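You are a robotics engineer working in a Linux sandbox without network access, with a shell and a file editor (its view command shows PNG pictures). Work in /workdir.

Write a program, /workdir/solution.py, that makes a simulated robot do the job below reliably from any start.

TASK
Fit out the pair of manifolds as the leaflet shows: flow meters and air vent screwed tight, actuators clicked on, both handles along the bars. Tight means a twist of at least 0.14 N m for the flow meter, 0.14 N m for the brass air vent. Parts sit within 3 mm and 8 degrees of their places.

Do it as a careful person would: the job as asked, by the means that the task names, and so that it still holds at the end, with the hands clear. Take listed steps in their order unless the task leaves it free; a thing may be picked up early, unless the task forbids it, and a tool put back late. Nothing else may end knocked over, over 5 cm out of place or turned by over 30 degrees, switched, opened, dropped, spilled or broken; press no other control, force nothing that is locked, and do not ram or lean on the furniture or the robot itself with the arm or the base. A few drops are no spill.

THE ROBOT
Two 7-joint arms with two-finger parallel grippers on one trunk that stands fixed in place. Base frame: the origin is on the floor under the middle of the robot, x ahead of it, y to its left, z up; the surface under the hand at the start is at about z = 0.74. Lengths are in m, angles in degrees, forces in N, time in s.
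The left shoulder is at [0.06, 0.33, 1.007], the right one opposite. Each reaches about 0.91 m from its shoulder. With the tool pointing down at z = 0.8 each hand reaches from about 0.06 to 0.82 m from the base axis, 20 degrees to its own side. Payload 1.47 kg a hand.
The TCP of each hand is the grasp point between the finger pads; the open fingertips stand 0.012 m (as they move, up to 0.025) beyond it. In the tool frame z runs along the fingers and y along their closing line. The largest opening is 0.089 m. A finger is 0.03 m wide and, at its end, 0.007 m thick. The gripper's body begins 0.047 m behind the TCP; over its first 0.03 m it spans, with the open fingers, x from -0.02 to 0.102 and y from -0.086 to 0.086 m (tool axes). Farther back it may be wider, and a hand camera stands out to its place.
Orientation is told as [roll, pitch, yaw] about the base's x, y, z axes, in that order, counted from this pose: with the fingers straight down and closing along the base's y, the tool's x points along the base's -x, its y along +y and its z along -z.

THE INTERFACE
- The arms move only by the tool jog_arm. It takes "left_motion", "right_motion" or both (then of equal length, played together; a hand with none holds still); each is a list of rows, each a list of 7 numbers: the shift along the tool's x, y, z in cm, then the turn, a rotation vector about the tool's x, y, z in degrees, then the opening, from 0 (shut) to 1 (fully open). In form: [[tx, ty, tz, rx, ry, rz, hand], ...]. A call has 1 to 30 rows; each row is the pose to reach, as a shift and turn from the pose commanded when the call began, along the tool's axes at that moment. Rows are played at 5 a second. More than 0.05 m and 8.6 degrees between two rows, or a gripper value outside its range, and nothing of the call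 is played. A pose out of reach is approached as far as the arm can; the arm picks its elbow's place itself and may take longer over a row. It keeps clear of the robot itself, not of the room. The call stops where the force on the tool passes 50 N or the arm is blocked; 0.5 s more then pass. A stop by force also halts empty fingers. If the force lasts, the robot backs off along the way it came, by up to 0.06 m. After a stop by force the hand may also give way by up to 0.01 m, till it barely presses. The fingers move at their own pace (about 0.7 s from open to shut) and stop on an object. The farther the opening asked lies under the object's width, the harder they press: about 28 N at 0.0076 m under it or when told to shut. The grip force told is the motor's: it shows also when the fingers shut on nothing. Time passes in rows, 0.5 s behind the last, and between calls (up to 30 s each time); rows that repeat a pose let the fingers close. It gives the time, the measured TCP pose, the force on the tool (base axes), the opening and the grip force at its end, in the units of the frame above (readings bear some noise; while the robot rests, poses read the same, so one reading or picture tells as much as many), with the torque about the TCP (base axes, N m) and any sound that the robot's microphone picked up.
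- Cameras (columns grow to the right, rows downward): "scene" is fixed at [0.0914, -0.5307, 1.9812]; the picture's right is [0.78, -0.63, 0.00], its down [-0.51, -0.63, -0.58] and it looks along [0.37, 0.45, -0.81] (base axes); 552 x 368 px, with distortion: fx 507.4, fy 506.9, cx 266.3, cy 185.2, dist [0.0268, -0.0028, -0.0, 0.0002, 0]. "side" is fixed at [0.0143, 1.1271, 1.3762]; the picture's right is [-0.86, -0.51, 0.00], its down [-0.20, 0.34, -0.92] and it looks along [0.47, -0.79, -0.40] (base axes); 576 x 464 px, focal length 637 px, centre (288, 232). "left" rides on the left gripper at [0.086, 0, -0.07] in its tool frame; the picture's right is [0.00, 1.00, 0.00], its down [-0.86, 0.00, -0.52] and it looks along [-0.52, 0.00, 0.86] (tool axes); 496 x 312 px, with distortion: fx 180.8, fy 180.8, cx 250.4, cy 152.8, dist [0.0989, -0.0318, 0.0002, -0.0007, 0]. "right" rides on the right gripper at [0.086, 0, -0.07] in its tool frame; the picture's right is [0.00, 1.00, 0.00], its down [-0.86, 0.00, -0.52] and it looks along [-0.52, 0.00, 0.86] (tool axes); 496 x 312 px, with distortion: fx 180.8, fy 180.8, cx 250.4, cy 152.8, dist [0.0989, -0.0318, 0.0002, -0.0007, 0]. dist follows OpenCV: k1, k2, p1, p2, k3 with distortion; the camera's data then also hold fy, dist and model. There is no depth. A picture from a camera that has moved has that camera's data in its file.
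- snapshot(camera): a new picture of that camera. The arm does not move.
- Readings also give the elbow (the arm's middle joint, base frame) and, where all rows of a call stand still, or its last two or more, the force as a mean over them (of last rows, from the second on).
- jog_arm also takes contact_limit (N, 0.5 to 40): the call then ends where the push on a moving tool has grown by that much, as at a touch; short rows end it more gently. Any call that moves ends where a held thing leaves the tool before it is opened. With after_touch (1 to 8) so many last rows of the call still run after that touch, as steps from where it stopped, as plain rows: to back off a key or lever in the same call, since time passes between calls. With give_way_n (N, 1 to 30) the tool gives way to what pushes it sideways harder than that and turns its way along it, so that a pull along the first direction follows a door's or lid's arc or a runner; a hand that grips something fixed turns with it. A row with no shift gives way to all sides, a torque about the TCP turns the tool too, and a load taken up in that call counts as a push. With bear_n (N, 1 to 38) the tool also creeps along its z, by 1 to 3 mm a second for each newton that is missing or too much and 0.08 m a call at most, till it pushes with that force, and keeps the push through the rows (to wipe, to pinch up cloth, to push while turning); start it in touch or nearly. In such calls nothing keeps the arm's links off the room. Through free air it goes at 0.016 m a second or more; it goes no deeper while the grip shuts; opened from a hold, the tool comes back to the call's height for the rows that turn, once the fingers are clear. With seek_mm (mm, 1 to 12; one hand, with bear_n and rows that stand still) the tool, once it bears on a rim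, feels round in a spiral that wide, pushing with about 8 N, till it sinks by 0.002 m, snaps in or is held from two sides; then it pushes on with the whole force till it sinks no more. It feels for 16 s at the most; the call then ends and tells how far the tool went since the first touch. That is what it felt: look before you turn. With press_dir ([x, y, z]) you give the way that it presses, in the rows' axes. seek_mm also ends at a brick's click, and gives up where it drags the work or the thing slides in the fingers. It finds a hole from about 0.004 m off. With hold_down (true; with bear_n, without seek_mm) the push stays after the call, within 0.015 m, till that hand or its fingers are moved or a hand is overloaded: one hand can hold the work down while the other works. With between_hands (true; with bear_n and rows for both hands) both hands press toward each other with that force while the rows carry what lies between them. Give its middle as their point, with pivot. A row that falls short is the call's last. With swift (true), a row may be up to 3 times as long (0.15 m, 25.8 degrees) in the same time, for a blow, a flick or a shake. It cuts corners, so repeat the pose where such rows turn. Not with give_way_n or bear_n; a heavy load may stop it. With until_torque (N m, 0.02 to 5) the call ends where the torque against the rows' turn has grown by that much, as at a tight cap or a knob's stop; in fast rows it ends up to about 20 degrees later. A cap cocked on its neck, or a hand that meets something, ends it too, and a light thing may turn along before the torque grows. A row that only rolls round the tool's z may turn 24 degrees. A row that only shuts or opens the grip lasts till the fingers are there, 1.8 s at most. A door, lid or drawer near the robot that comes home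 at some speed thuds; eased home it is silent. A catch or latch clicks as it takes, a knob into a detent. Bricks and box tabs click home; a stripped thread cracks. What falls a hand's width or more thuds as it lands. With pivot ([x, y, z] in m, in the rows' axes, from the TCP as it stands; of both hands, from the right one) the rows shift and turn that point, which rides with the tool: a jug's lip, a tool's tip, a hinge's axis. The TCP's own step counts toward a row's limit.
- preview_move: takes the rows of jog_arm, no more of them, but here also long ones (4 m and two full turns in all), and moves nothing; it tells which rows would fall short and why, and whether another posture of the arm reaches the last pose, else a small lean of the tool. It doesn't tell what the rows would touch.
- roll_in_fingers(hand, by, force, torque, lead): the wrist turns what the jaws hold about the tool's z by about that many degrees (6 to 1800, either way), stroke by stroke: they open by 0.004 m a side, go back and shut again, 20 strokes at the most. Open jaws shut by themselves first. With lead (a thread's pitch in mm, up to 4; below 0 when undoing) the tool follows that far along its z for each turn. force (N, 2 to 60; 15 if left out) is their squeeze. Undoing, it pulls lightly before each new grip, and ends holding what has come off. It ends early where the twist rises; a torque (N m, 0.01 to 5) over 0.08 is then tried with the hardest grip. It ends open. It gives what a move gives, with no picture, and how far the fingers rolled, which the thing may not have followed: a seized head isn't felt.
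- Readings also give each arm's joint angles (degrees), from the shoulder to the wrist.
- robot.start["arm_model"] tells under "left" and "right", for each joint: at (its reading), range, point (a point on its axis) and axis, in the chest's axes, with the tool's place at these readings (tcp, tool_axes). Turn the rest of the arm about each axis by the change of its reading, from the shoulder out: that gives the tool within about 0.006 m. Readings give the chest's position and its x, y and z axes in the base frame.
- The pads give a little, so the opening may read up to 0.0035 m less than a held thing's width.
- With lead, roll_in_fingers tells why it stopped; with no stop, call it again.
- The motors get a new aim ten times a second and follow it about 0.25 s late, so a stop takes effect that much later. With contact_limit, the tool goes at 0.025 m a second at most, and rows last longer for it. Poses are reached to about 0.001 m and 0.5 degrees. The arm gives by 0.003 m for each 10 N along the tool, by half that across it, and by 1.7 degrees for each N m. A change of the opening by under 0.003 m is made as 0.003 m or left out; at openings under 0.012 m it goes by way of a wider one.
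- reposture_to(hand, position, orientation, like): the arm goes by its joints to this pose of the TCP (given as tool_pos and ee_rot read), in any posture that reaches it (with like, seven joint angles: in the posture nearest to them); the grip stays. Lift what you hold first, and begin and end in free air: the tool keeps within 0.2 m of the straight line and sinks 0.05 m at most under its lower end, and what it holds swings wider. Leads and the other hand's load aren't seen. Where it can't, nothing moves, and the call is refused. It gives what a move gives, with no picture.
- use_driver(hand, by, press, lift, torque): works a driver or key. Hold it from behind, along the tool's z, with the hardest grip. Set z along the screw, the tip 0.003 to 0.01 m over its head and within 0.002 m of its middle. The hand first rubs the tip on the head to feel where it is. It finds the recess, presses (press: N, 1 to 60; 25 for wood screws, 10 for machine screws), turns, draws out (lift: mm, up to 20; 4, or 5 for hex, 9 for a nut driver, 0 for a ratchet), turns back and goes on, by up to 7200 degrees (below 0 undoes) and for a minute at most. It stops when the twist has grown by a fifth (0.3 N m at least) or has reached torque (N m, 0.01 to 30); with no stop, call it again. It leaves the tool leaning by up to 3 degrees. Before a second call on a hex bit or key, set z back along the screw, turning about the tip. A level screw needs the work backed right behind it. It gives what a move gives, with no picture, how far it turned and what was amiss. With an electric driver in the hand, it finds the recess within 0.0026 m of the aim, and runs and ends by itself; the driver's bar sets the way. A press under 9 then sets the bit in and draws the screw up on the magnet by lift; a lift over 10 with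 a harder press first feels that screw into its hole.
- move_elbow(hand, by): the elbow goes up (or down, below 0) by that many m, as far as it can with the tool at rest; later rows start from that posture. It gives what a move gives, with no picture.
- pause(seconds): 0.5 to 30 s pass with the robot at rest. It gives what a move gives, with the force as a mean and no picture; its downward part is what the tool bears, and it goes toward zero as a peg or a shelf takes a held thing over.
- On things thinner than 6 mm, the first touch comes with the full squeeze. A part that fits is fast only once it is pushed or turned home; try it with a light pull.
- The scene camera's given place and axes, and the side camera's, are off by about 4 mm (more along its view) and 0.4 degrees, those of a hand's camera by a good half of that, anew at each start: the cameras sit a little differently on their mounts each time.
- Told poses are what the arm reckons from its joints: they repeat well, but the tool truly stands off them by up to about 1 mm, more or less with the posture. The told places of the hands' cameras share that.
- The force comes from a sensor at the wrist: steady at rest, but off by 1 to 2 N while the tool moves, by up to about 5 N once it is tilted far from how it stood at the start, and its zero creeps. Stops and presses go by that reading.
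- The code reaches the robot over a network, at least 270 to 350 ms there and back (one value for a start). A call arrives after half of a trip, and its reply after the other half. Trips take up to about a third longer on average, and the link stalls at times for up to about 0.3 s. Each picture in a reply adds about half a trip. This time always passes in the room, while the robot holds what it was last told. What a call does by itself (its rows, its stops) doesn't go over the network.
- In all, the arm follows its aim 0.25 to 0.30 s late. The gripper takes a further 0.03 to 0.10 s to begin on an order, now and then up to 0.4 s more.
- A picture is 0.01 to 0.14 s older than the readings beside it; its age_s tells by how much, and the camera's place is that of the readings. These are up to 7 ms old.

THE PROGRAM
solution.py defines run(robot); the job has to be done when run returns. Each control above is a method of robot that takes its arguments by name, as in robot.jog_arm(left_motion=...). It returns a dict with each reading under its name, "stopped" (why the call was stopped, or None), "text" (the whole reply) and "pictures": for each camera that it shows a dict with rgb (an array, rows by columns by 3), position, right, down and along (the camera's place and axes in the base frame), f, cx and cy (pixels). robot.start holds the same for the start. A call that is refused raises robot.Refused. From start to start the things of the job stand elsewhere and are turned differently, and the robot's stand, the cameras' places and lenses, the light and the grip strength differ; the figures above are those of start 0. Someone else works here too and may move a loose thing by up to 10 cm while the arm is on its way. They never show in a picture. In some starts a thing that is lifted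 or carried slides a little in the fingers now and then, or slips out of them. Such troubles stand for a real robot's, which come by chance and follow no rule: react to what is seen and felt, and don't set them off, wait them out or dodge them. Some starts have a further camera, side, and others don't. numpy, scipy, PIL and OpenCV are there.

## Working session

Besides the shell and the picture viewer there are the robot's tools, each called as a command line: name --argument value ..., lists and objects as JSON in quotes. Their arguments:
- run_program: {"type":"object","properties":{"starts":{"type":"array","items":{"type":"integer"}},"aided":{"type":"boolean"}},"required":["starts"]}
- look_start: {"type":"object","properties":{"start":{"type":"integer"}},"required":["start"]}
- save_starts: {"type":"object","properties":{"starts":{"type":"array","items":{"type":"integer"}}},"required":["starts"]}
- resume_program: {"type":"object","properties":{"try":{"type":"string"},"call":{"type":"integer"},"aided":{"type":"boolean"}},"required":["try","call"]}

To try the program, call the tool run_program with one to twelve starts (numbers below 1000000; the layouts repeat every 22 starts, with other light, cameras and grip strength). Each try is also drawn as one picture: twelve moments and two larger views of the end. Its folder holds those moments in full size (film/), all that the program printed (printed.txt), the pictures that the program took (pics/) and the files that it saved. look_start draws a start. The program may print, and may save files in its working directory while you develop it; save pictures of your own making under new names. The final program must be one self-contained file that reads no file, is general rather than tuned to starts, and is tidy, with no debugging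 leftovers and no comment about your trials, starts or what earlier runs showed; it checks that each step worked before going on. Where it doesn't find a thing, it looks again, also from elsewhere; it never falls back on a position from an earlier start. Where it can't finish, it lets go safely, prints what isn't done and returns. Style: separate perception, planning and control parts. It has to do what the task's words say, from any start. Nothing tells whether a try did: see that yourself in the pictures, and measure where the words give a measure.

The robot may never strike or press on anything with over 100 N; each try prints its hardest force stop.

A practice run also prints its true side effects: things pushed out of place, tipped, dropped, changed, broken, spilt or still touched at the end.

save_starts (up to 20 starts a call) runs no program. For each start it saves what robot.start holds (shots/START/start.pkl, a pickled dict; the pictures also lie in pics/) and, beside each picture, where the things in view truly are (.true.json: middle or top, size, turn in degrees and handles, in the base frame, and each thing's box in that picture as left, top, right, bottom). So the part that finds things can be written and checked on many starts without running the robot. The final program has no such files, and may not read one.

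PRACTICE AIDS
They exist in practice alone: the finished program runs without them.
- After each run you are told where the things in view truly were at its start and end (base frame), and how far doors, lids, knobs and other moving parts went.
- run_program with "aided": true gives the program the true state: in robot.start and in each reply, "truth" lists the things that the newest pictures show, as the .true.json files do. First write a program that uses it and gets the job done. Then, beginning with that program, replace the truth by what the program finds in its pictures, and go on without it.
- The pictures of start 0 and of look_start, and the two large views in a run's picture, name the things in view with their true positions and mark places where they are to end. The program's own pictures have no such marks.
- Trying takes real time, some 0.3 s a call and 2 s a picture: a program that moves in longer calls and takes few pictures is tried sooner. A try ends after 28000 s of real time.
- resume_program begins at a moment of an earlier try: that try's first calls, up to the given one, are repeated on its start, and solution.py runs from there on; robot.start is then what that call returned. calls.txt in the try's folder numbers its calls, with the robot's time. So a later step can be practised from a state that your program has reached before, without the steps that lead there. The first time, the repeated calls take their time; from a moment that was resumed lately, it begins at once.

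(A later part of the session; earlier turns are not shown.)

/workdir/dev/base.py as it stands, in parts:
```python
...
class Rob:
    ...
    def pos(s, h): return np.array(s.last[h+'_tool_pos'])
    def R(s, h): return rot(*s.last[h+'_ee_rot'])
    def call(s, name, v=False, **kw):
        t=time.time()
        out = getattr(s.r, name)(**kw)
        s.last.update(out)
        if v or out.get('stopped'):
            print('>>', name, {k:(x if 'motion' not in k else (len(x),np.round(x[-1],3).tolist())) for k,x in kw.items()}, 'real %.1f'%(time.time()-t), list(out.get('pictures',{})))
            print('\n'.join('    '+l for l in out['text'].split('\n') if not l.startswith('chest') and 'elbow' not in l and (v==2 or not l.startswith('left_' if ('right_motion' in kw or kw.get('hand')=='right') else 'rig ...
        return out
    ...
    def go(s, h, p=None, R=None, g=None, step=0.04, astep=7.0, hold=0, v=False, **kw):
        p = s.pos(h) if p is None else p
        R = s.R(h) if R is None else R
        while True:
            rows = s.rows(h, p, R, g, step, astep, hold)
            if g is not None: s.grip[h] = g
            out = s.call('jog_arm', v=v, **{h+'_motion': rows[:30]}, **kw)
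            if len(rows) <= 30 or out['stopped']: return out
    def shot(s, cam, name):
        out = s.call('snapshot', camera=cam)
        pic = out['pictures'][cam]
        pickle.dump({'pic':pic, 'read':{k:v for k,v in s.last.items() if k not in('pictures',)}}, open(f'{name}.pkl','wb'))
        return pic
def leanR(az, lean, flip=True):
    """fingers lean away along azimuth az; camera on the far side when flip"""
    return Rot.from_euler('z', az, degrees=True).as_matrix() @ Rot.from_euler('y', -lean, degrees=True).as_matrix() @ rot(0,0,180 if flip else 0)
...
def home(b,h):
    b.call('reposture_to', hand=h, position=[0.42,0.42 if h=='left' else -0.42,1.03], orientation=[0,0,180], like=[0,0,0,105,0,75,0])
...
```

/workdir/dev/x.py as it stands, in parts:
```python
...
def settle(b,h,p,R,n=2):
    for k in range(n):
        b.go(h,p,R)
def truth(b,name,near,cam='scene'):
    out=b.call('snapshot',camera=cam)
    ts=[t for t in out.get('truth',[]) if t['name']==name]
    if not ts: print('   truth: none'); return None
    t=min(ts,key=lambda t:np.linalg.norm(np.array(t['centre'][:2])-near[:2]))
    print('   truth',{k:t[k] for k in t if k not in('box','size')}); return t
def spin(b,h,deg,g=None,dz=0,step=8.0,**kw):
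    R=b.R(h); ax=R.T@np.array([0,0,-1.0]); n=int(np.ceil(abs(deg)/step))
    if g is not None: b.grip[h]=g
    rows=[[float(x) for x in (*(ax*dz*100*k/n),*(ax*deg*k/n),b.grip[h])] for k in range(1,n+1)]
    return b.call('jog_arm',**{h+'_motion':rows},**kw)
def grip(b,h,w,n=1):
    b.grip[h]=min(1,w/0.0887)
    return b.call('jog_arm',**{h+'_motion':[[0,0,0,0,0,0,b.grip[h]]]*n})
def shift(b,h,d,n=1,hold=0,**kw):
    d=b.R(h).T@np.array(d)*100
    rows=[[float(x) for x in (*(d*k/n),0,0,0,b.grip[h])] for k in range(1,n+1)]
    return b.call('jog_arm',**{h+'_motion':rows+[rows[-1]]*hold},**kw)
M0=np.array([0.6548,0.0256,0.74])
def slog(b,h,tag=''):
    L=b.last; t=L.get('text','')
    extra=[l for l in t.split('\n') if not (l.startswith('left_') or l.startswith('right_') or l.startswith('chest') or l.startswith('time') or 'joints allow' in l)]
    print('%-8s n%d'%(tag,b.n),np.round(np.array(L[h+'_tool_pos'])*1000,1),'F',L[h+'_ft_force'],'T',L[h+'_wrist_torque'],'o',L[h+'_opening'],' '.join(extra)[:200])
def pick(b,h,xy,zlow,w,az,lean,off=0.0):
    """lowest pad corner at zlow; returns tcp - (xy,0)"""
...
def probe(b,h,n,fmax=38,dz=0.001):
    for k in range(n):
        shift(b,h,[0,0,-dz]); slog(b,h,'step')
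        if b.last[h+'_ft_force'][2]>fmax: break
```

```bash
cd /workdir; sed -e 's/ T \[[^]]*\]//' -e 's/the force on the tool changed.*/CONTACT/' -e "s/'name': //; s/'foot_top_z'//" runs/010_start0/printed.txt | cut -c1-130 | head -175
```

```text
at       n6 [731.4 347.8 769. ] F [0.5, 0.0, 0.1] o 0.0488 
grip     n7 [731.7 347.  769.6] F [0.6, 0.1, 0.1] o 0.0325 
lift     n9 [731.5 347.7 970.2] F [0.8, 0.0, -0.3] o 0.0325 
over     n13 [705.4 114.5 937. ] F [0.4, 0.0, -0.1] o 0.0325 
final z would be 0.8832999999999998
   truth {'red lock ring', 'centre': [0.705, 0.115, 0.916], 'yaw': -51.0, 'tilt': 0, : [0.909, 0.924]}
touch    n16 [705.3 114.5 883.9] F [0.3, 0.0, 0.3] o 0.0325 stopped in row 15 (left hand): CONTACT
   truth {'red lock ring', 'centre': [0.705, 0.115, 0.863], 'yaw': -51.0, 'tilt': 0, : [0.855, 0.87]}
step     n18 [705.3 114.5 883.8] F [-0.2, 0.2, 1.8] o 0.0325 
step     n19 [705.3 114.6 883.8] F [-0.9, 0.6, 3.4] o 0.0325 
step     n20 [705.3 114.6 883.8] F [-1.6, 0.7, 4.7] o 0.0325 
step     n21 [705.3 114.6 883.8] F [-2.1, 1.0, 5.9] o 0.0325 
step     n22 [705.3 114.6 883.8] F [-3.0, 1.2, 7.0] o 0.0325 
step     n23 [705.3 114.6 883.8] F [-3.7, 1.5, 8.3] o 0.0325 
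step     n24 [705.3 114.6 883.8] F [-4.3, 1.7, 9.7] o 0.0325 
step     n25 [705.3 114.6 883.8] F [-5.0, 1.9, 10.8] o 0.0325 
step     n26 [705.3 114.6 883.8] F [-5.6, 2.3, 11.9] o 0.0325 
step     n27 [705.3 114.6 883.8] F [-6.4, 2.3, 13.2] o 0.0325 
step     n28 [705.3 114.6 883.8] F [-4.6, 1.5, 13.7] o 0.0325 
step     n29 [705.3 114.6 883.8] F [-5.2, 1.7, 14.9] o 0.0325 
step     n30 [705.3 114.6 883.8] F [-6.0, 2.0, 16.2] o 0.0325 
step     n31 [705.3 114.6 883.8] F [-6.7, 2.1, 17.3] o 0.0325 
step     n32 [705.3 114.6 883.7] F [-8.0, 2.6, 19.7] o 0.0325 
step     n33 [705.3 114.7 883.7] F [-8.9, 2.9, 21.0] o 0.0325 
step     n34 [705.3 114.7 883.7] F [-9.7, 3.1, 22.1] o 0.0325 
step     n35 [705.3 114.7 883.7] F [-10.2, 3.5, 23.5] o 0.0325 
step     n36 [705.3 114.7 883.7] F [-11.4, 3.6, 24.7] o 0.0325 
step     n37 [705.3 114.7 883.7] F [-12.0, 3.7, 26.0] o 0.0325 
step     n38 [705.3 114.7 883.7] F [-11.5, 4.7, 27.0] o 0.0325 
step     n39 [705.3 114.8 883.7] F [-12.3, 4.9, 28.1] o 0.0325 
step     n40 [705.3 114.8 883.6] F [-13.2, 5.0, 29.3] o 0.0325 
step     n41 [705.3 114.8 883.6] F [-14.0, 5.5, 30.7] o 0.0325 
step     n42 [705.4 114.8 883.5] F [-14.4, 5.6, 31.6] o 0.0325 
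step     n43 [707.3 114.3 870. ] F [1.9, 0.2, 13.7] o 0.032 
step     n44 [707.3 114.3 870. ] F [-1.1, 0.3, 16.1] o 0.032 
step     n45 [707.3 114.3 870. ] F [-1.8, 0.7, 17.3] o 0.032 
step     n46 [707.3 114.3 870. ] F [-2.5, 0.8, 18.6] o 0.032 
step     n47 [707.3 114.2 870. ] F [-3.3, 1.1, 19.8] o 0.032 
   truth {'red lock ring', 'centre': [0.705, 0.115, 0.863], 'yaw': -50.0, 'tilt': 0, : [0.855, 0.87]}
pull     n51 [707.5 114.2 869.9] F [-3.9, 1.6, 18.4] o 0.032 
pull     n52 [707.5 114.1 869.9] F [-2.6, 1.2, 15.8] o 0.032 
pull     n53 [707.5 114.2 869.9] F [-0.9, 0.6, 13.2] o 0.032 
pull     n54 [707.5 114.2 869.9] F [0.9, 0.0, 10.7] o 0.032 
pull     n55 [707.5 114.1 869.9] F [2.4, -0.7, 8.3] o 0.032 
pull     n56 [706.8 114.4 870. ] F [2.7, -0.6, 6.6] o 0.032 
pull     n57 [706.5 114.5 870. ] F [3.8, -0.6, 4.4] o 0.032 
pull     n58 [706.5 114.6 870.1] F [5.6, -1.1, 2.0] o 0.032 
   truth {'red lock ring', 'centre': [0.704, 0.115, 0.863], 'yaw': -50.0, 'tilt': 1, : [0.855, 0.871]}
   truth {'red lock ring', 'centre': [0.704, 0.115, 0.863], 'yaw': -50.0, 'tilt': 0, : [0.855, 0.87]}
at       n68 [561.1 330.4 785.2] F [0.2, 0.1, 0.5] o 0.0571 
grip     n69 [561.1 330.4 785.1] F [0.2, 0.1, 0.4] o 0.0 
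lift     n71 [560.  330.1 970.3] F [0.2, -0.1, 0.4] o 0.0 
over     n75 [604.3 116.1 881.7] F [-0.1, 0.1, 0.1] o 0.0 
final z would be 0.8620999999999999
   truth {'valve actuator', 'centre': [0.633, 0.261, 0.766], 'yaw': -73.0, 'tilt': 0, : [0.74, 0.792]}
touch    n78 [605.  116.2 860.2] F [0.1, 0.3, 0.6] o 0.0 stopped in row 15 (left hand): CONTACT
   truth {'valve actuator', 'centre': [0.633, 0.261, 0.766], 'yaw': -73.0, 'tilt': 0, : [0.74, 0.792]}
step     n80 [605.2 116.1 860.2] F [-0.1, 0.2, 2.1] o 0.0 
step     n81 [605.2 116.1 860.2] F [-0.7, 0.6, 4.3] o 0.0 
step     n82 [605.2 116.1 860.2] F [-1.7, 1.0, 6.1] o 0.0 
step     n83 [605.2 116.1 860.2] F [-2.7, 1.4, 7.6] o 0.0 
step     n84 [605.2 116.1 860.2] F [-3.5, 1.7, 9.2] o 0.0 
step     n85 [605.2 116.1 860.2] F [-4.3, 2.1, 10.8] o 0.0 
step     n86 [605.2 116.1 860.2] F [-5.0, 2.4, 12.3] o 0.0 
step     n87 [605.2 116.1 860.2] F [-5.9, 2.7, 13.8] o 0.0 
step     n88 [605.1 116.1 860.2] F [-6.7, 3.2, 15.5] o 0.0 
step     n89 [605.1 116.1 860.2] F [-7.7, 3.5, 17.1] o 0.0 
step     n90 [605.1 116.1 860.2] F [-8.6, 3.9, 18.8] o 0.0 
step     n91 [605.1 116.1 860.2] F [-9.7, 4.3, 20.2] o 0.0 
step     n92 [605.1 116.1 860.1] F [-10.3, 4.7, 21.8] o 0.0 
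step     n93 [605.1 116.1 860.1] F [-11.1, 5.0, 23.2] o 0.0 
step     n94 [605.1 116.1 860.1] F [-12.0, 5.3, 24.9] o 0.0 
step     n95 [605.1 116.1 860.1] F [-13.0, 5.6, 26.4] o 0.0 
step     n96 [605.1 116.1 860.1] F [-13.7, 6.0, 28.2] o 0.0 
step     n97 [605.  116.1 860.1] F [-14.6, 6.4, 29.6] o 0.0 
step     n98 [605.  116.1 860.1] F [-15.4, 6.8, 31.3] o 0.0 
step     n99 [605.  116.1 860.1] F [-16.4, 7.0, 32.8] o 0.0 
step     n100 [605.  116.1 860.1] F [-17.3, 7.6, 34.3] o 0.0 
step     n101 [605.  116.1 860.1] F [-18.0, 7.8, 35.8] o 0.0 
step     n102 [605.  116.1 860.1] F [-18.9, 8.2, 37.6] o 0.0 
step     n103 [605.  116.1 860.1] F [-19.8, 8.6, 39.1] o 0.0 
   truth {'valve actuator', 'centre': [0.633, 0.261, 0.766], 'yaw': -73.0, 'tilt': 0, : [0.74, 0.792]}
pull     n107 [605.2 116.  860.1] F [-18.2, 7.8, 36.1] o 0.0 
pull     n108 [605.2 116.  860.1] F [-16.4, 7.0, 33.0] o 0.0 
pull     n109 [605.2 116.  860.1] F [-14.5, 6.3, 29.7] o 0.0 
pull     n110 [605.2 116.  860.1] F [-12.8, 5.5, 26.5] o 0.0 
pull     n111 [605.2 116.  860.1] F [-11.3, 4.9, 23.7] o 0.0 
pull     n112 [605.2 116.  860.2] F [-9.7, 4.2, 20.4] o 0.0 
pull     n113 [605.2 116.  860.2] F [-8.2, 3.6, 17.4] o 0.0 
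pull     n114 [605.2 116.  860.2] F [-6.2, 2.9, 14.1] o 0.0 
   truth {'valve actuator', 'centre': [0.633, 0.261, 0.766], 'yaw': -73.0, 'tilt': 0, : [0.74, 0.792]}
   truth {'valve actuator', 'centre': [0.633, 0.261, 0.766], 'yaw': -73.0, 'tilt': 0, : [0.74, 0.792]}
at       n124 [541.9 447.9 770.8] F [0.0, 0.3, 0.0] o 0.0364 
grip     n125 [541.9 447.9 770.6] F [0.1, 0.0, 0.0] o 0.0201 
lift     n127 [541.2 448.1 969.7] F [0.2, 0.0, -0.5] o 0.0201 
over     n131 [705.5 184.9 894.4] F [0.3, 0.2, 0.2] o 0.0201 
final z would be 0.8766
   truth {'red butterfly handle', 'centre': [0.706, 0.185, 0.876], 'yaw': -90.0, 'tilt': 0, : [0.864, 0.889]}
touch    n134 [704.9 185.4 887.9] F [-0.2, 0.1, 0.6] o 0.0201 stopped in row 6 (left hand): CONTACT
   truth {'red butterfly handle', 'centre': [0.705, 0.186, 0.87], 'yaw': -90.0, 'tilt': 0, : [0.857, 0.883]}
step     n136 [705.  185.4 888.1] F [-0.5, 0.2, 1.9] o 0.0201 
step     n137 [704.9 185.4 885.7] F [0.3, 0.1, 0.1] o 0.0201 
step     n138 [704.9 185.6 884.7] F [0.2, 0.0, 0.2] o 0.0201 
step     n139 [704.8 185.7 883.9] F [0.2, 0.1, 0.0] o 0.0201 
step     n140 [704.8 185.5 882.6] F [0.3, 0.2, 0.1] o 0.0201 
step     n141 [704.8 185.5 882.5] F [0.3, 0.1, 0.1] o 0.0201 
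step     n142 [704.8 185.6 881.1] F [0.2, 0.2, 0.2] o 0.0201 
step     n143 [704.9 185.5 880.1] F [0.2, 0.2, 0.2] o 0.0201 
step     n144 [704.8 185.4 879. ] F [0.2, -0.1, 0.3] o 0.0201 
step     n145 [705.  185.3 878.7] F [0.3, 0.0, 1.6] o 0.0201 
step     n146 [705.  185.3 878.6] F [-0.4, 0.1, 3.7] o 0.0201 
step     n147 [705.  185.3 878.6] F [-1.3, 0.4, 5.3] o 0.0201 
step     n148 [705.  185.3 878.6] F [-1.9, 0.6, 6.7] o 0.0201 
step     n149 [705.  185.3 878.6] F [-2.6, 0.7, 7.8] o 0.0201 
step     n150 [705.  185.3 878.6] F [-3.3, 0.7, 9.2] o 0.0201 
step     n151 [705.  185.2 878.6] F [-3.9, 1.0, 10.6] o 0.0201 
step     n152 [705.  185.2 878.6] F [-4.8, 1.2, 12.0] o 0.0201 
step     n153 [705.1 185.2 878.6] F [-5.2, 1.2, 13.1] o 0.0201 
step     n154 [705.1 185.2 878.6] F [-7.7, 0.9, 15.1] o 0.0201 
step     n155 [705.1 185.2 878.6] F [-8.4, 1.0, 16.3] o 0.0201 
step     n156 [705.1 185.2 878.6] F [-9.2, 1.2, 17.6] o 0.0201 
step     n157 [705.1 185.2 878.6] F [-10.2, 1.5, 19.0] o 0.0201 
step     n158 [705.1 185.2 878.6] F [-10.9, 1.6, 20.2] o 0.0201 
step     n159 [705.1 185.2 878.6] F [-11.8, 1.9, 21.7] o 0.0201 
step     n160 [705.1 185.2 878.6] F [-12.4, 2.1, 22.8] o 0.0201 
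   truth {'red butterfly handle', 'centre': [0.705, 0.185, 0.86], 'yaw': -90.0, 'tilt': 0, : [0.848, 0.873]}
pull     n164 [705.1 185.1 878.5] F [-11.3, 2.0, 19.9] o 0.0201 
pull     n165 [705.1 185.1 878.5] F [-9.1, 1.3, 16.7] o 0.0201 
pull     n166 [705.1 185.1 878.5] F [-8.1, 0.9, 14.7] o 0.0201 
pull     n167 [705.1 185.1 878.5] F [-4.2, -0.4, 11.5] o 0.0201 
pull     n168 [705.1 185.1 878.5] F [-2.8, -0.7, 8.9] o 0.0201 
pull     n169 [705.1 185.2 878.5] F [-1.3, -1.1, 6.2] o 0.0201 
pull     n170 [705.1 185.4 878.5] F [0.0, -1.2, 3.8] o 0.0201 
pull     n171 [705.1 185.4 878.5] F [-1.4, -1.3, 1.5] o 0.0201 
   truth {'red butterfly handle', 'centre': [0.705, 0.186, 0.861], 'yaw': -90.0, 'tilt': 0, : [0.848, 0.873]}
   truth {'red butterfly handle', 'centre': [0.705, 0.186, 0.86], 'yaw': -90.0, 'tilt': 0, : [0.848, 0.873]}
at       n182 [ 664.9 -338.8  789.9] F [0.8, -0.1, -0.1] o 0.0585 
grip     n183 [ 665.  -338.9  790.2] F [0.6, -0.2, -0.2] o 0.042 
lift     n185 [ 663.6 -339.3  969.4] F [0.5, -0.2, -0.5] o 0.042 
over     n189 [ 704.5 -124.1  891.2] F [0.6, -0.4, -0.5] o 0.042 
final z would be 0.8711999999999999
   truth {'red thermometer', 'centre': [0.705, -0.124, 0.865], 'yaw': -90.0, 'tilt': 0, : [0.851, 0.879]}
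touch    n192 [ 704.9 -124.1  874.2] F [0.7, -0.1, 0.1] o 0.042 stopped in row 13 (right hand): CONTACT
   truth {'red thermometer', 'centre': [0.705, -0.124, 0.848], 'yaw': -90.0, 'tilt': 0, : [0.834, 0.862]}
step     n194 [ 705.  -124.1  874.2] F [0.4, -0.4, 1.7] o 0.042 
step     n195 [ 705.  -124.1  874.2] F [-0.4, -0.7, 3.6] o 0.042 
step     n196 [ 705.1 -124.   874.2] F [-1.1, -0.8, 4.7] o 0.042 
step     n197 [ 705.1 -124.1  874.1] F [0.4, 0.1, 5.3] o 0.042 
step     n198 [ 705.1 -124.1  874.1] F [0.0, 0.1, 6.5] o 0.042 
step     n199 [ 705.1 -124.1  874.1] F [0.0, -0.1, 7.2] o 0.042 
step     n200 [ 705.  -124.1  874.1] F [-1.2, -0.4, 8.9] o 0.042 
step     n201 [ 705.  -124.1  874.1] F [-4.1, -1.4, 11.4] o 0.042 
step     n202 [ 705.  -124.1  874.1] F [-2.7, -1.3, 11.3] o 0.042 
step     n203 [ 705.  -124.   874.1] F [-4.9, -1.7, 13.4] o 0.042 
step     n204 [ 705.  -124.   874.1] F [-6.3, -2.2, 15.0] o 0.042 
step     n205 [ 705.  -124.   874.1] F [-7.5, -2.5, 16.5] o 0.042 
step     n206 [ 705.  -124.   874.1] F [-7.0, -2.4, 17.1] o 0.042 
step     n207 [ 705.  -124.   874.1] F [-7.7, -3.2, 18.3] o 0.042 
step     n208 [ 705.  -124.   874.1] F [-9.6, -3.9, 20.2] o 0.042 
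step     n209 [ 704.9 -124.   874.1] F [-8.7, -2.5, 20.8] o 0.042 
step     n210 [ 704.9 -124.   874.1] F [-10.0, -3.5, 22.4] o 0.042 
step     n211 [ 704.9 -124.   874. ] F [-10.6, -3.8, 23.4] o 0.042 
step     n212 [ 704.9 -124.   874. ] F [-11.1, -3.8, 24.7] o 0.042 
step     n213 [ 705. -124.  874.] F [-13.1, -4.5, 26.7] o 0.042 
step     n214 [ 705.  -124.   873.9] F [-13.2, -4.5, 27.4] o 0.042 
step     n215 [ 705.  -124.   873.9] F [-14.3, -4.7, 29.0] o 0.042 
step     n216 [ 705.  -124.   873.7] F [-14.0, -4.6, 29.3] o 0.042 
step     n217 [ 705.3 -124.   873.6] F [-13.5, -4.7, 28.9] o 0.042 
step     n218 [ 706.2 -123.9  870.9] F [-11.3, -4.0, 27.4] o 0.042 
   truth {'red thermometer', 'centre': [0.706, -0.124, 0.848], 'yaw': -90.0, 'tilt': 0, : [0.834, 0.862]}
pull     n222 [ 706.4 -124.   870.7] F [-9.3, -3.5, 25.0] o 0.042 
pull     n223 [ 706.4 -123.9  870.7] F [-8.9, -3.7, 23.1] o 0.042 
pull     n224 [ 706.4 -124.   870.7] F [-6.9, -2.9, 20.0] o 0.042 
pull     n225 [ 706.5 -124.   870.7] F [-4.7, -1.6, 17.0] o 0.042 
pull     n226 [ 706.5 -123.9  870.7] F [-5.5, -2.6, 15.5] o 0.042 
```

View /workdir/runs/010_start0/film.png

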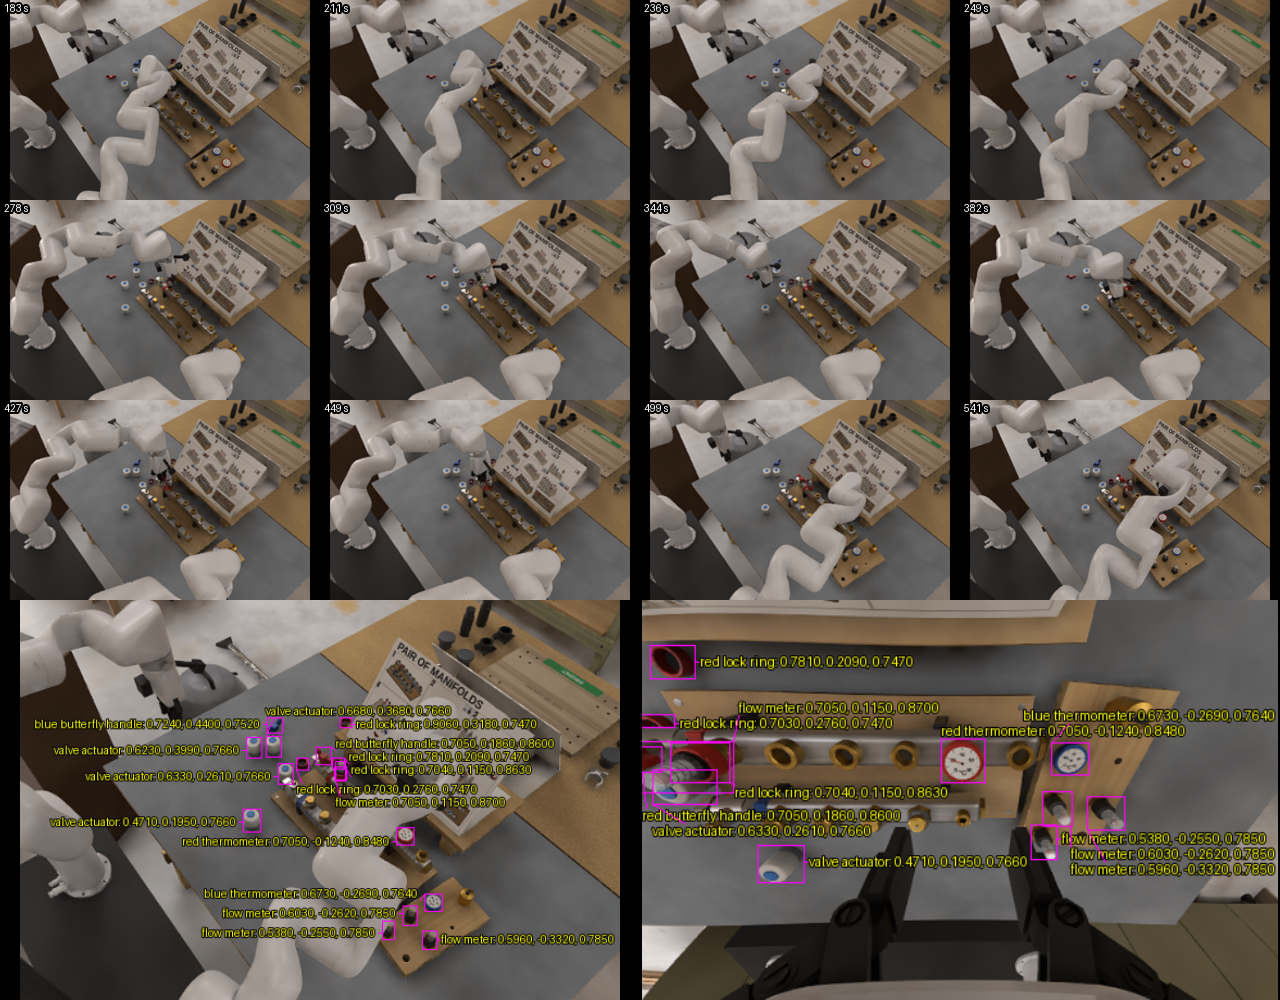

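```bash
cd /workdir/runs/010_start0; python3 ../../dev/mont.py ../../v/a.png "red lock ring_in.pkl" "red lock ring_end.pkl" "red butterfly handle_over.pkl" "red butterfly handle_end.pkl" "red thermometer_over.pkl" "red thermometer_end.pkl" -c 2 -s 1.7
```

```text
(no output)
```

View /workdir/v/a.png

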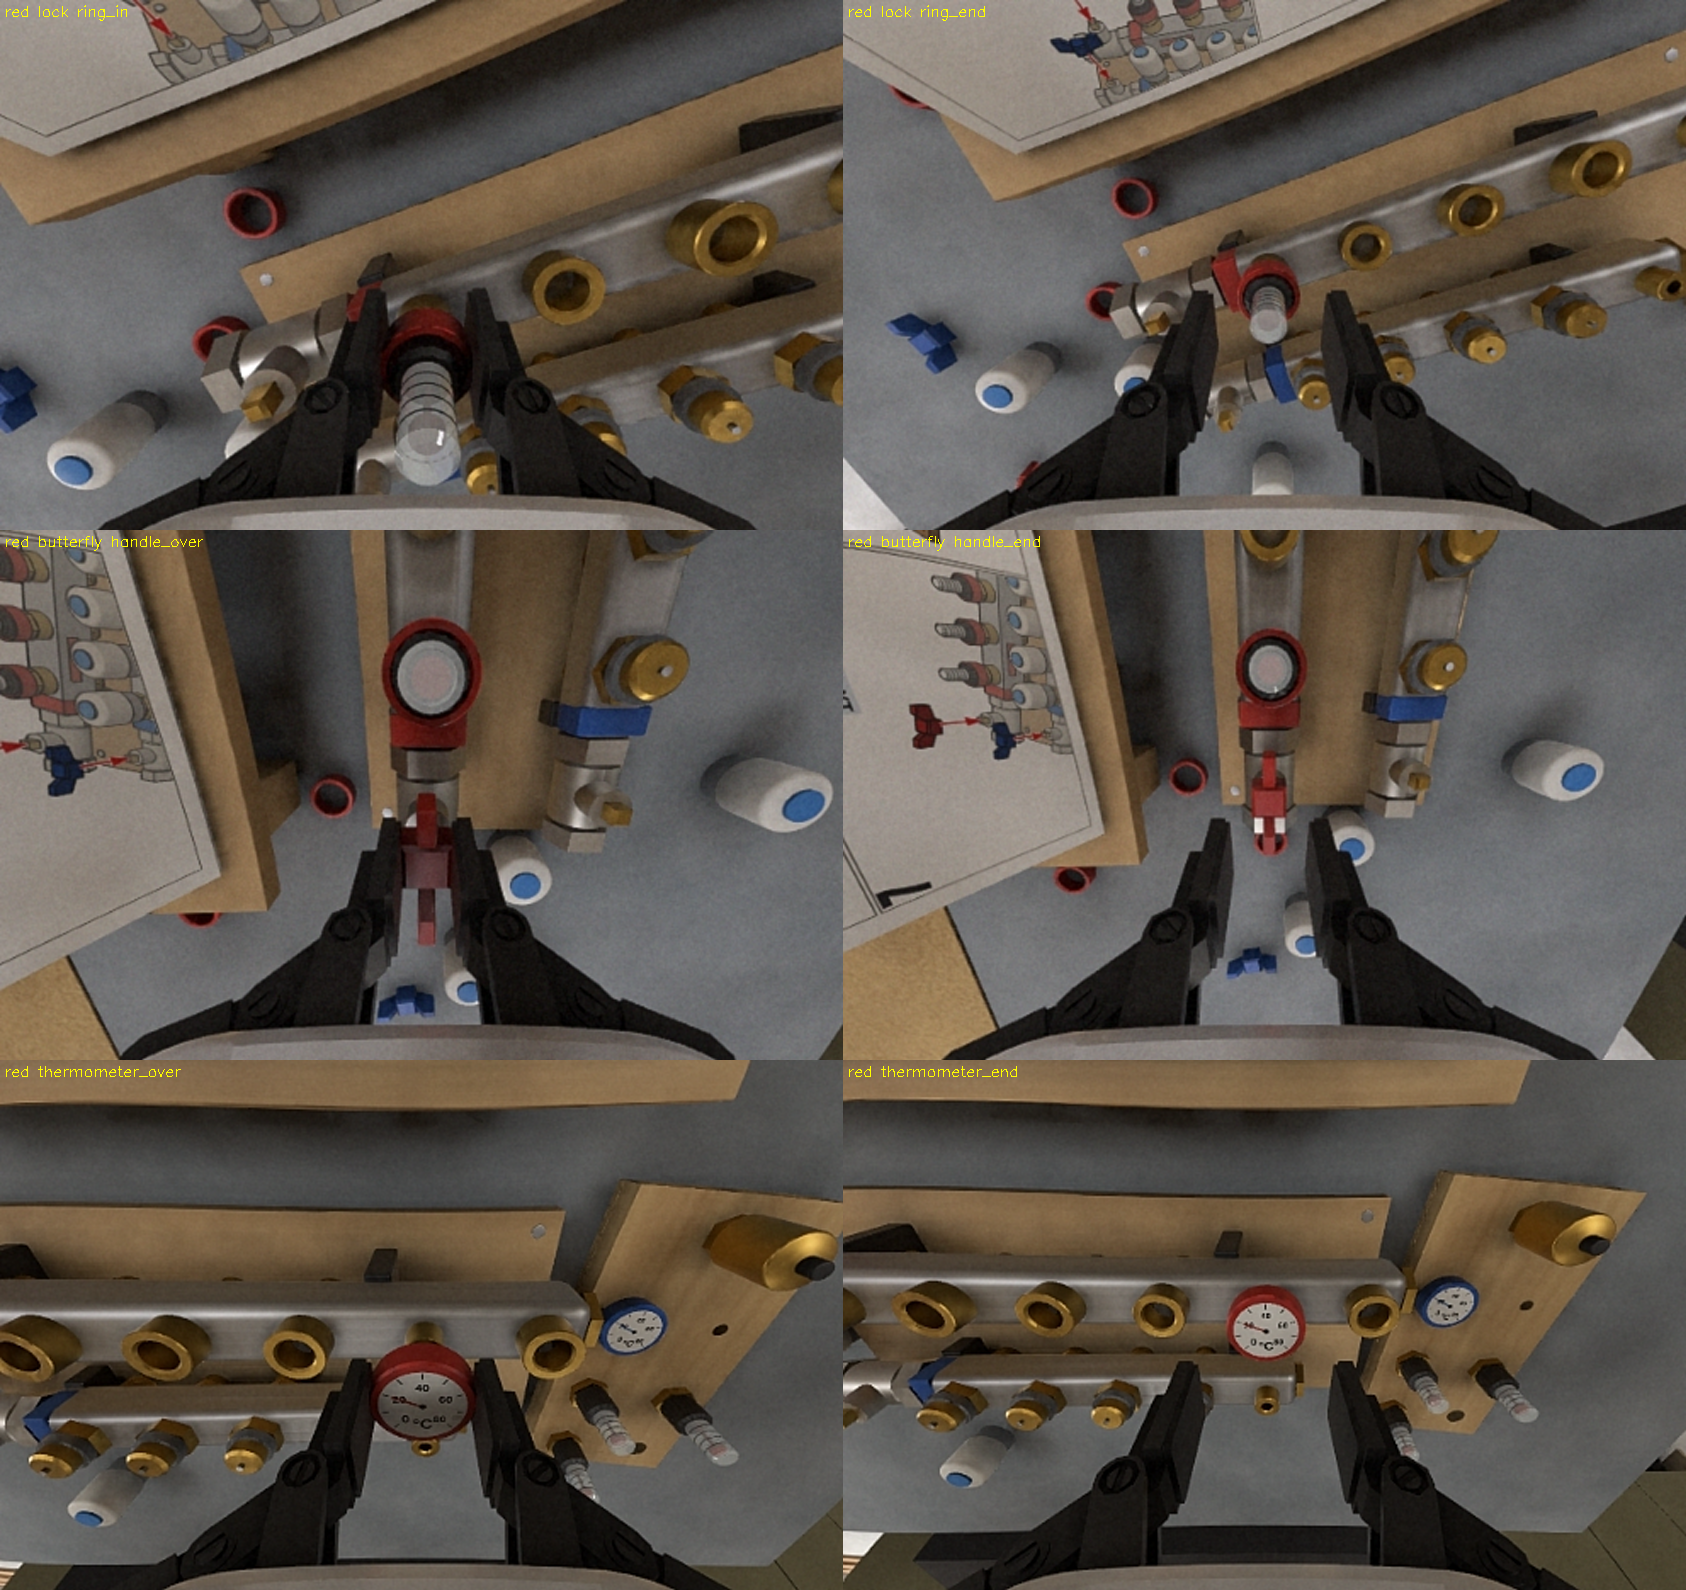

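```bash
cd /workdir; tail -2 runs/010_start0/calls.txt; cat > dev/e8.py <<'EOF'
def still(b,h,n,**kw):
    return b.call('jog_arm',**{h+'_motion':[[0,0,0,0,0,0,b.grip[h]]]*n},**kw)
def down(b,h): return [float(x) for x in b.R(h).T@np.array([0,0,-1.0])]
def run(robot):
    b = Rob(robot); h='right'
    # thermometer: press on top, then pull
    T=np.r_[M0[:2]+[0.05,-0.15],0.862]; R=leanR(0,0)
    b.go(h,T+[0,0,0.05],R,g=0.3); settle(b,h,T+[0,0,0.03],R,1); shift(b,h,[0,0,-0.01],n=5,contact_limit=3); slog(b,h,'touch')
    still(b,h,30,bear_n=38,press_dir=down(b,h)); slog(b,h,'bear'); b.call('pause',seconds=0.5); slog(b,h,'pause'); probe(b,h,12,46,0.003); truth(b,'red thermometer',T,h)
    shift(b,h,[0,0,0.05],n=5); slog(b,h,'up'); grip(b,h,0.056); settle(b,h,T+[0,0,0.012],R,2); grip(b,h,0); slog(b,h,'grip')
    for k in range(5): shift(b,h,[0,0,0.001]); slog(b,h,'pull')
    truth(b,'red thermometer',T,h)
    shift(b,h,[0,0,-0.008],n=4,contact_limit=3); grip(b,h,0.056); shift(b,h,[0,0,0.1],n=4)
    # vent
    bl=np.array([0.673,-0.269]); rd=np.array([0.665,-0.339]); u=(rd-bl)/0.07; v=np.array([-u[1],u[0]])
    d=pick(b,h,(bl+rd)/2+v*0.07,0.78,0.032,0,0); b.shot(h,'vent')
    P=np.r_[M0[:2]+[0.05,-0.21],0.846]; p=P-[0,0,0.7505]+R@d
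    b.go(h,[*p[:2],0.98],R); settle(b,h,p+[0,0,0.004],R,2); slog(b,h,'over'); shift(b,h,[0,0,-0.012],n=6,contact_limit=3); slog(b,h,'touch')
    probe(b,h,3)
    for k in range(4): shift(b,h,[0,0,0.002]); slog(b,h,'pull')
    shift(b,h,[0,0,-0.012],n=6,contact_limit=3); slog(b,h,'touch')
    spin(b,h,45,dz=0.001); slog(b,h,'spin')
    for k in range(4): shift(b,h,[0,0,0.002]); slog(b,h,'pull')
    shift(b,h,[0,0,-0.008]); slog(b,h,'back')
    for k in range(3):
        o=b.call('roll_in_fingers',hand=h,by=1500,force=20,torque=0.22,lead=1.8); slog(b,h,'roll'); print(o['text'].split('\n')[-1],b.last['time'])
        if 'tw' in o['text'] or o['stopped']: break
    b.grip[h]=0.5
    grip(b,h,0); slog(b,h,'grip')
    for k in range(8): spin(b,h,2); slog(b,h,'inch')
    grip(b,h,0.045); shift(b,h,[0,0,0.08],n=4); b.shot(h,'vent_end'); home(b,h)
    # actuator
    h='left'
    d=pick(b,h,[0.471,0.195],0.762,0.041,-20,0); R=leanR(-20,0)
    S=np.r_[M0[:2]+[-0.05,0.09],0.817]; p=S-[0,0,0.74]+R@d
    b.go(h,[*p[:2],0.97],R); settle(b,h,p+[0,0,0.022],R,2); slog(b,h,'over'); truth(b,'valve actuator',S,h)
    shift(b,h,[0,0,-0.025],n=12,contact_limit=3); slog(b,h,'touch'); truth(b,'valve actuator',S,h)
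    probe(b,h,18,36,0.0015); truth(b,'valve actuator',S,h)
    b.go(h,b.pos(h)); 
    for k in range(16):
        shift(b,h,[0,0,0.002]); slog(b,h,'pull')
        if b.last[h+'_ft_force'][2]<-6: break
    truth(b,'valve actuator',S,h)
    grip(b,h,0.055); shift(b,h,[0,0,0.08],n=4); b.shot(h,'act_end')
    # ring: press with fingertips
    F=np.r_[M0[:2]+[0.05,0.09],0.870]; R=leanR(-10,0)
    b.go(h,[*F[:2],0.97],R,g=0.027/0.0887); settle(b,h,F+[0,0,0.03],R,2); shift(b,h,[0,0,-0.01],n=5,contact_limit=3); slog(b,h,'touch')
    probe(b,h,14,46,0.003); truth(b,'red lock ring',F,h)
    shift(b,h,[0,0,0.05],n=5); grip(b,h,0.045); settle(b,h,F+[0,0,0.013],R,2); grip(b,h,0); slog(b,h,'grip')
    for k in range(5): shift(b,h,[0,0,0.001]); slog(b,h,'pull')
    truth(b,'red lock ring',F,h)
    shift(b,h,[0,0,-0.008],n=4,contact_limit=3); grip(b,h,0.045); shift(b,h,[0,0,0.1],n=4)
EOF
cat dev/base.py dev/x.py dev/e8.py > solution.py
```

```text
391 539.6 s snapshot
392 541.0 s jog_arm
```

resume_program --try "010_start0" --call 392 --aided true

```text
start 0: the program ran to its end; ended at 763 s after 155 calls; force stops 2, the hardest at 52 N; side effects: none; picture: runs/011_start0/film.png
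truly, at the start (base frame, m): red lock ring middle [0.703, 0.276, 0.747], turned -96.0 degrees; red lock ring middle [0.731, 0.348, 0.747], turned -91.0 degrees; red lock ring middle [0.781, 0.209, 0.747], turned -95.0 degrees; red lock ring middle [0.906, 0.318, 0.747], turned -67.0 degrees; red thermometer middle [0.667, -0.339, 0.764], turned -96.0 degrees; red butterfly handle middle [0.542, 0.448, 0.752], turned -39.0 degrees; blue thermometer middle [0.674, -0.269, 0.764], turned -96.0 degrees; blue butterfly handle middle [0.724, 0.44, 0.752], turned 9.0 degrees; flow meter middle [0.54, -0.254, 0.785], turned -96.0 degrees; valve actuator middle [0.471, 0.195, 0.766], turned -103.0 degrees; flow meter middle [0.605, -0.261, 0.785], turned -81.0 degrees; valve actuator middle [0.561, 0.33, 0.766], turned -62.0 degrees; flow meter middle [0.532, -0.324, 0.785], turned -66.0 degrees; valve actuator middle [0.633, 0.261, 0.766], turned -73.0 degrees; flow meter middle [0.597, -0.331, 0.785], turned -51.0 degrees; valve actuator middle [0.668, 0.368, 0.766], turned -113.0 degrees
truly, at the end (base frame, m): red lock ring middle [0.703, 0.276, 0.747], turned -96.0 degrees; red lock ring middle [0.705, 0.116, 0.863], turned -48.0 degrees; red lock ring middle [0.781, 0.209, 0.747], turned -95.0 degrees; red lock ring middle [0.906, 0.318, 0.747], turned -67.0 degrees; red thermometer middle [0.706, -0.124, 0.848], turned -91.0 degrees; red butterfly handle middle [0.705, 0.185, 0.86], turned -90.0 degrees; blue thermometer middle [0.673, -0.27, 0.764], turned -96.0 degrees; blue butterfly handle middle [0.724, 0.44, 0.752], turned 9.0 degrees; flow meter middle [0.539, -0.255, 0.785], turned -96.0 degrees; valve actuator middle [0.605, 0.115, 0.849], turned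 -102.0 degrees; flow meter middle [0.603, -0.262, 0.785], turned -81.0 degrees; valve actuator middle [0.623, 0.399, 0.766], turned -63.0 degrees; flow meter middle [0.705, 0.115, 0.87], turned 148.0 degrees; valve actuator middle [0.633, 0.261, 0.766], turned -73.0 degrees; flow meter middle [0.595, -0.332, 0.785], turned -51.0 degrees; valve actuator middle [0.668, 0.368, 0.766], turned -113.0 degrees
.0275 stops so far: 1, the hardest at 52 N
step     n130 [706.  114.1 894.6] F [-3.2, 1.4, 14.3] T [0.15, 0.05, -0.01] o 0.0281 stops so far: 1, the hardest at 52 N
step     n131 [706.5 115.1 895.1] F [-4.8, 2.4, 18.0] T [0.18, 0.18, 0.01] o 0.0248 stops so far: 1, the hardest at 52 N
step     n132 [706.5 115.1 895. ] F [-7.2, 2.9, 21.9] T [0.21, 0.23, 0.02] o 0.0248 stops so far: 1, the hardest at 52 N
step     n133 [706.4 115.1 895. ] F [-9.0, 3.4, 25.7] T [0.26, 0.28, 0.02] o 0.0248 stops so far: 1, the hardest at 52 N
step     n134 [706.4 115.1 895. ] F [-11.0, 4.3, 29.5] T [0.25, 0.33, 0.02] o 0.0248 stops so far: 1, the hardest at 52 N
step     n135 [706.4 115.1 894.9] F [-12.9, 4.9, 33.1] T [0.29, 0.4, 0.01] o 0.0248 stops so far: 1, the hardest at 52 N
step     n136 [706.4 115.1 894.9] F [-15.0, 5.6, 36.9] T [0.33, 0.44, 0.01] o 0.0248 stops so far: 1, the hardest at 52 N
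step     n137 [706.4 115.1 894.9] F [-15.9, 6.9, 40.3] T [0.36, 0.51, -0.01] o 0.0248 stops so far: 1, the hardest at 52 N
step     n138 [706.4 115.1 894.8] F [-18.8, 7.1, 44.2] T [0.39, 0.59, 0.01] o 0.0248 stops so far: 1, the hardest at 52 N
step     n139 [706.5 115.1 895.2] F [-3.1, 0.5, 3.3] T [0.08, 0.09, -0.01] o 0.0248 stops so far: 2, the hardest at 52 N stopped in row 1 (left hand): the force on the tool passed its limit at 52 N (the readings are from after the stop); the commanded pose is now the measured one
step     n140 [706.5 115.1 895.2] F [-5.1, 1.1, 6.8] T [0.1, 0.16, 0.0] o 0.0248 stops so far: 2, the hardest at 52 N
   truth {'name': 'red lock ring', 'centre': [0.706, 0.115, 0.863], 'yaw': -50.0, 'tilt': 0, 'foot_top_z': [0.855, 0.87]}
grip     n146 [705.2 115.8 883.7] F [0.2, -0.2, 0.1] T [0.03, 0.02, 0.0] o 0.0332 stops so far: 2, the hardest at 52 N
pull     n147 [704.9 116.  884.3] F [0.1, -0.1, 0.1] T [0.02, 0.02, 0.0] o 0.0332 stops so far: 2, the hardest at 52 N
pull     n148 [705.  116.  885.3] F [0.1, -0.1, 0.1] T [0.02, 0.01, 0.0] o 0.0332 stops so far: 2, the hardest at 52 N
pull     n149 [705.3 116.  886.4] F [0.1, -0.1, -0.1] T [0.01, 0.01, 0.0] o 0.0332 stops so far: 2, the hardest at 52 N
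pull     n150 [705.1 115.9 887.2] F [0.1, 0.2, -0.1] T [-0.03, 0.01, -0.01] o 0.0332 stops so far: 2, the hardest at 52 N
pull     n151 [705.3 115.7 888.4] F [0.0, 0.1, 0.0] T [-0.02, 0.0, -0.01] o 0.0332 stops so far: 2, the hardest at 52 N
   truth {'name': 'red lock ring', 'centre': [0.705, 0.116, 0.867], 'yaw': -48.0, 'tilt': 0, 'foot_top_z': [0.86, 0.875]}
```

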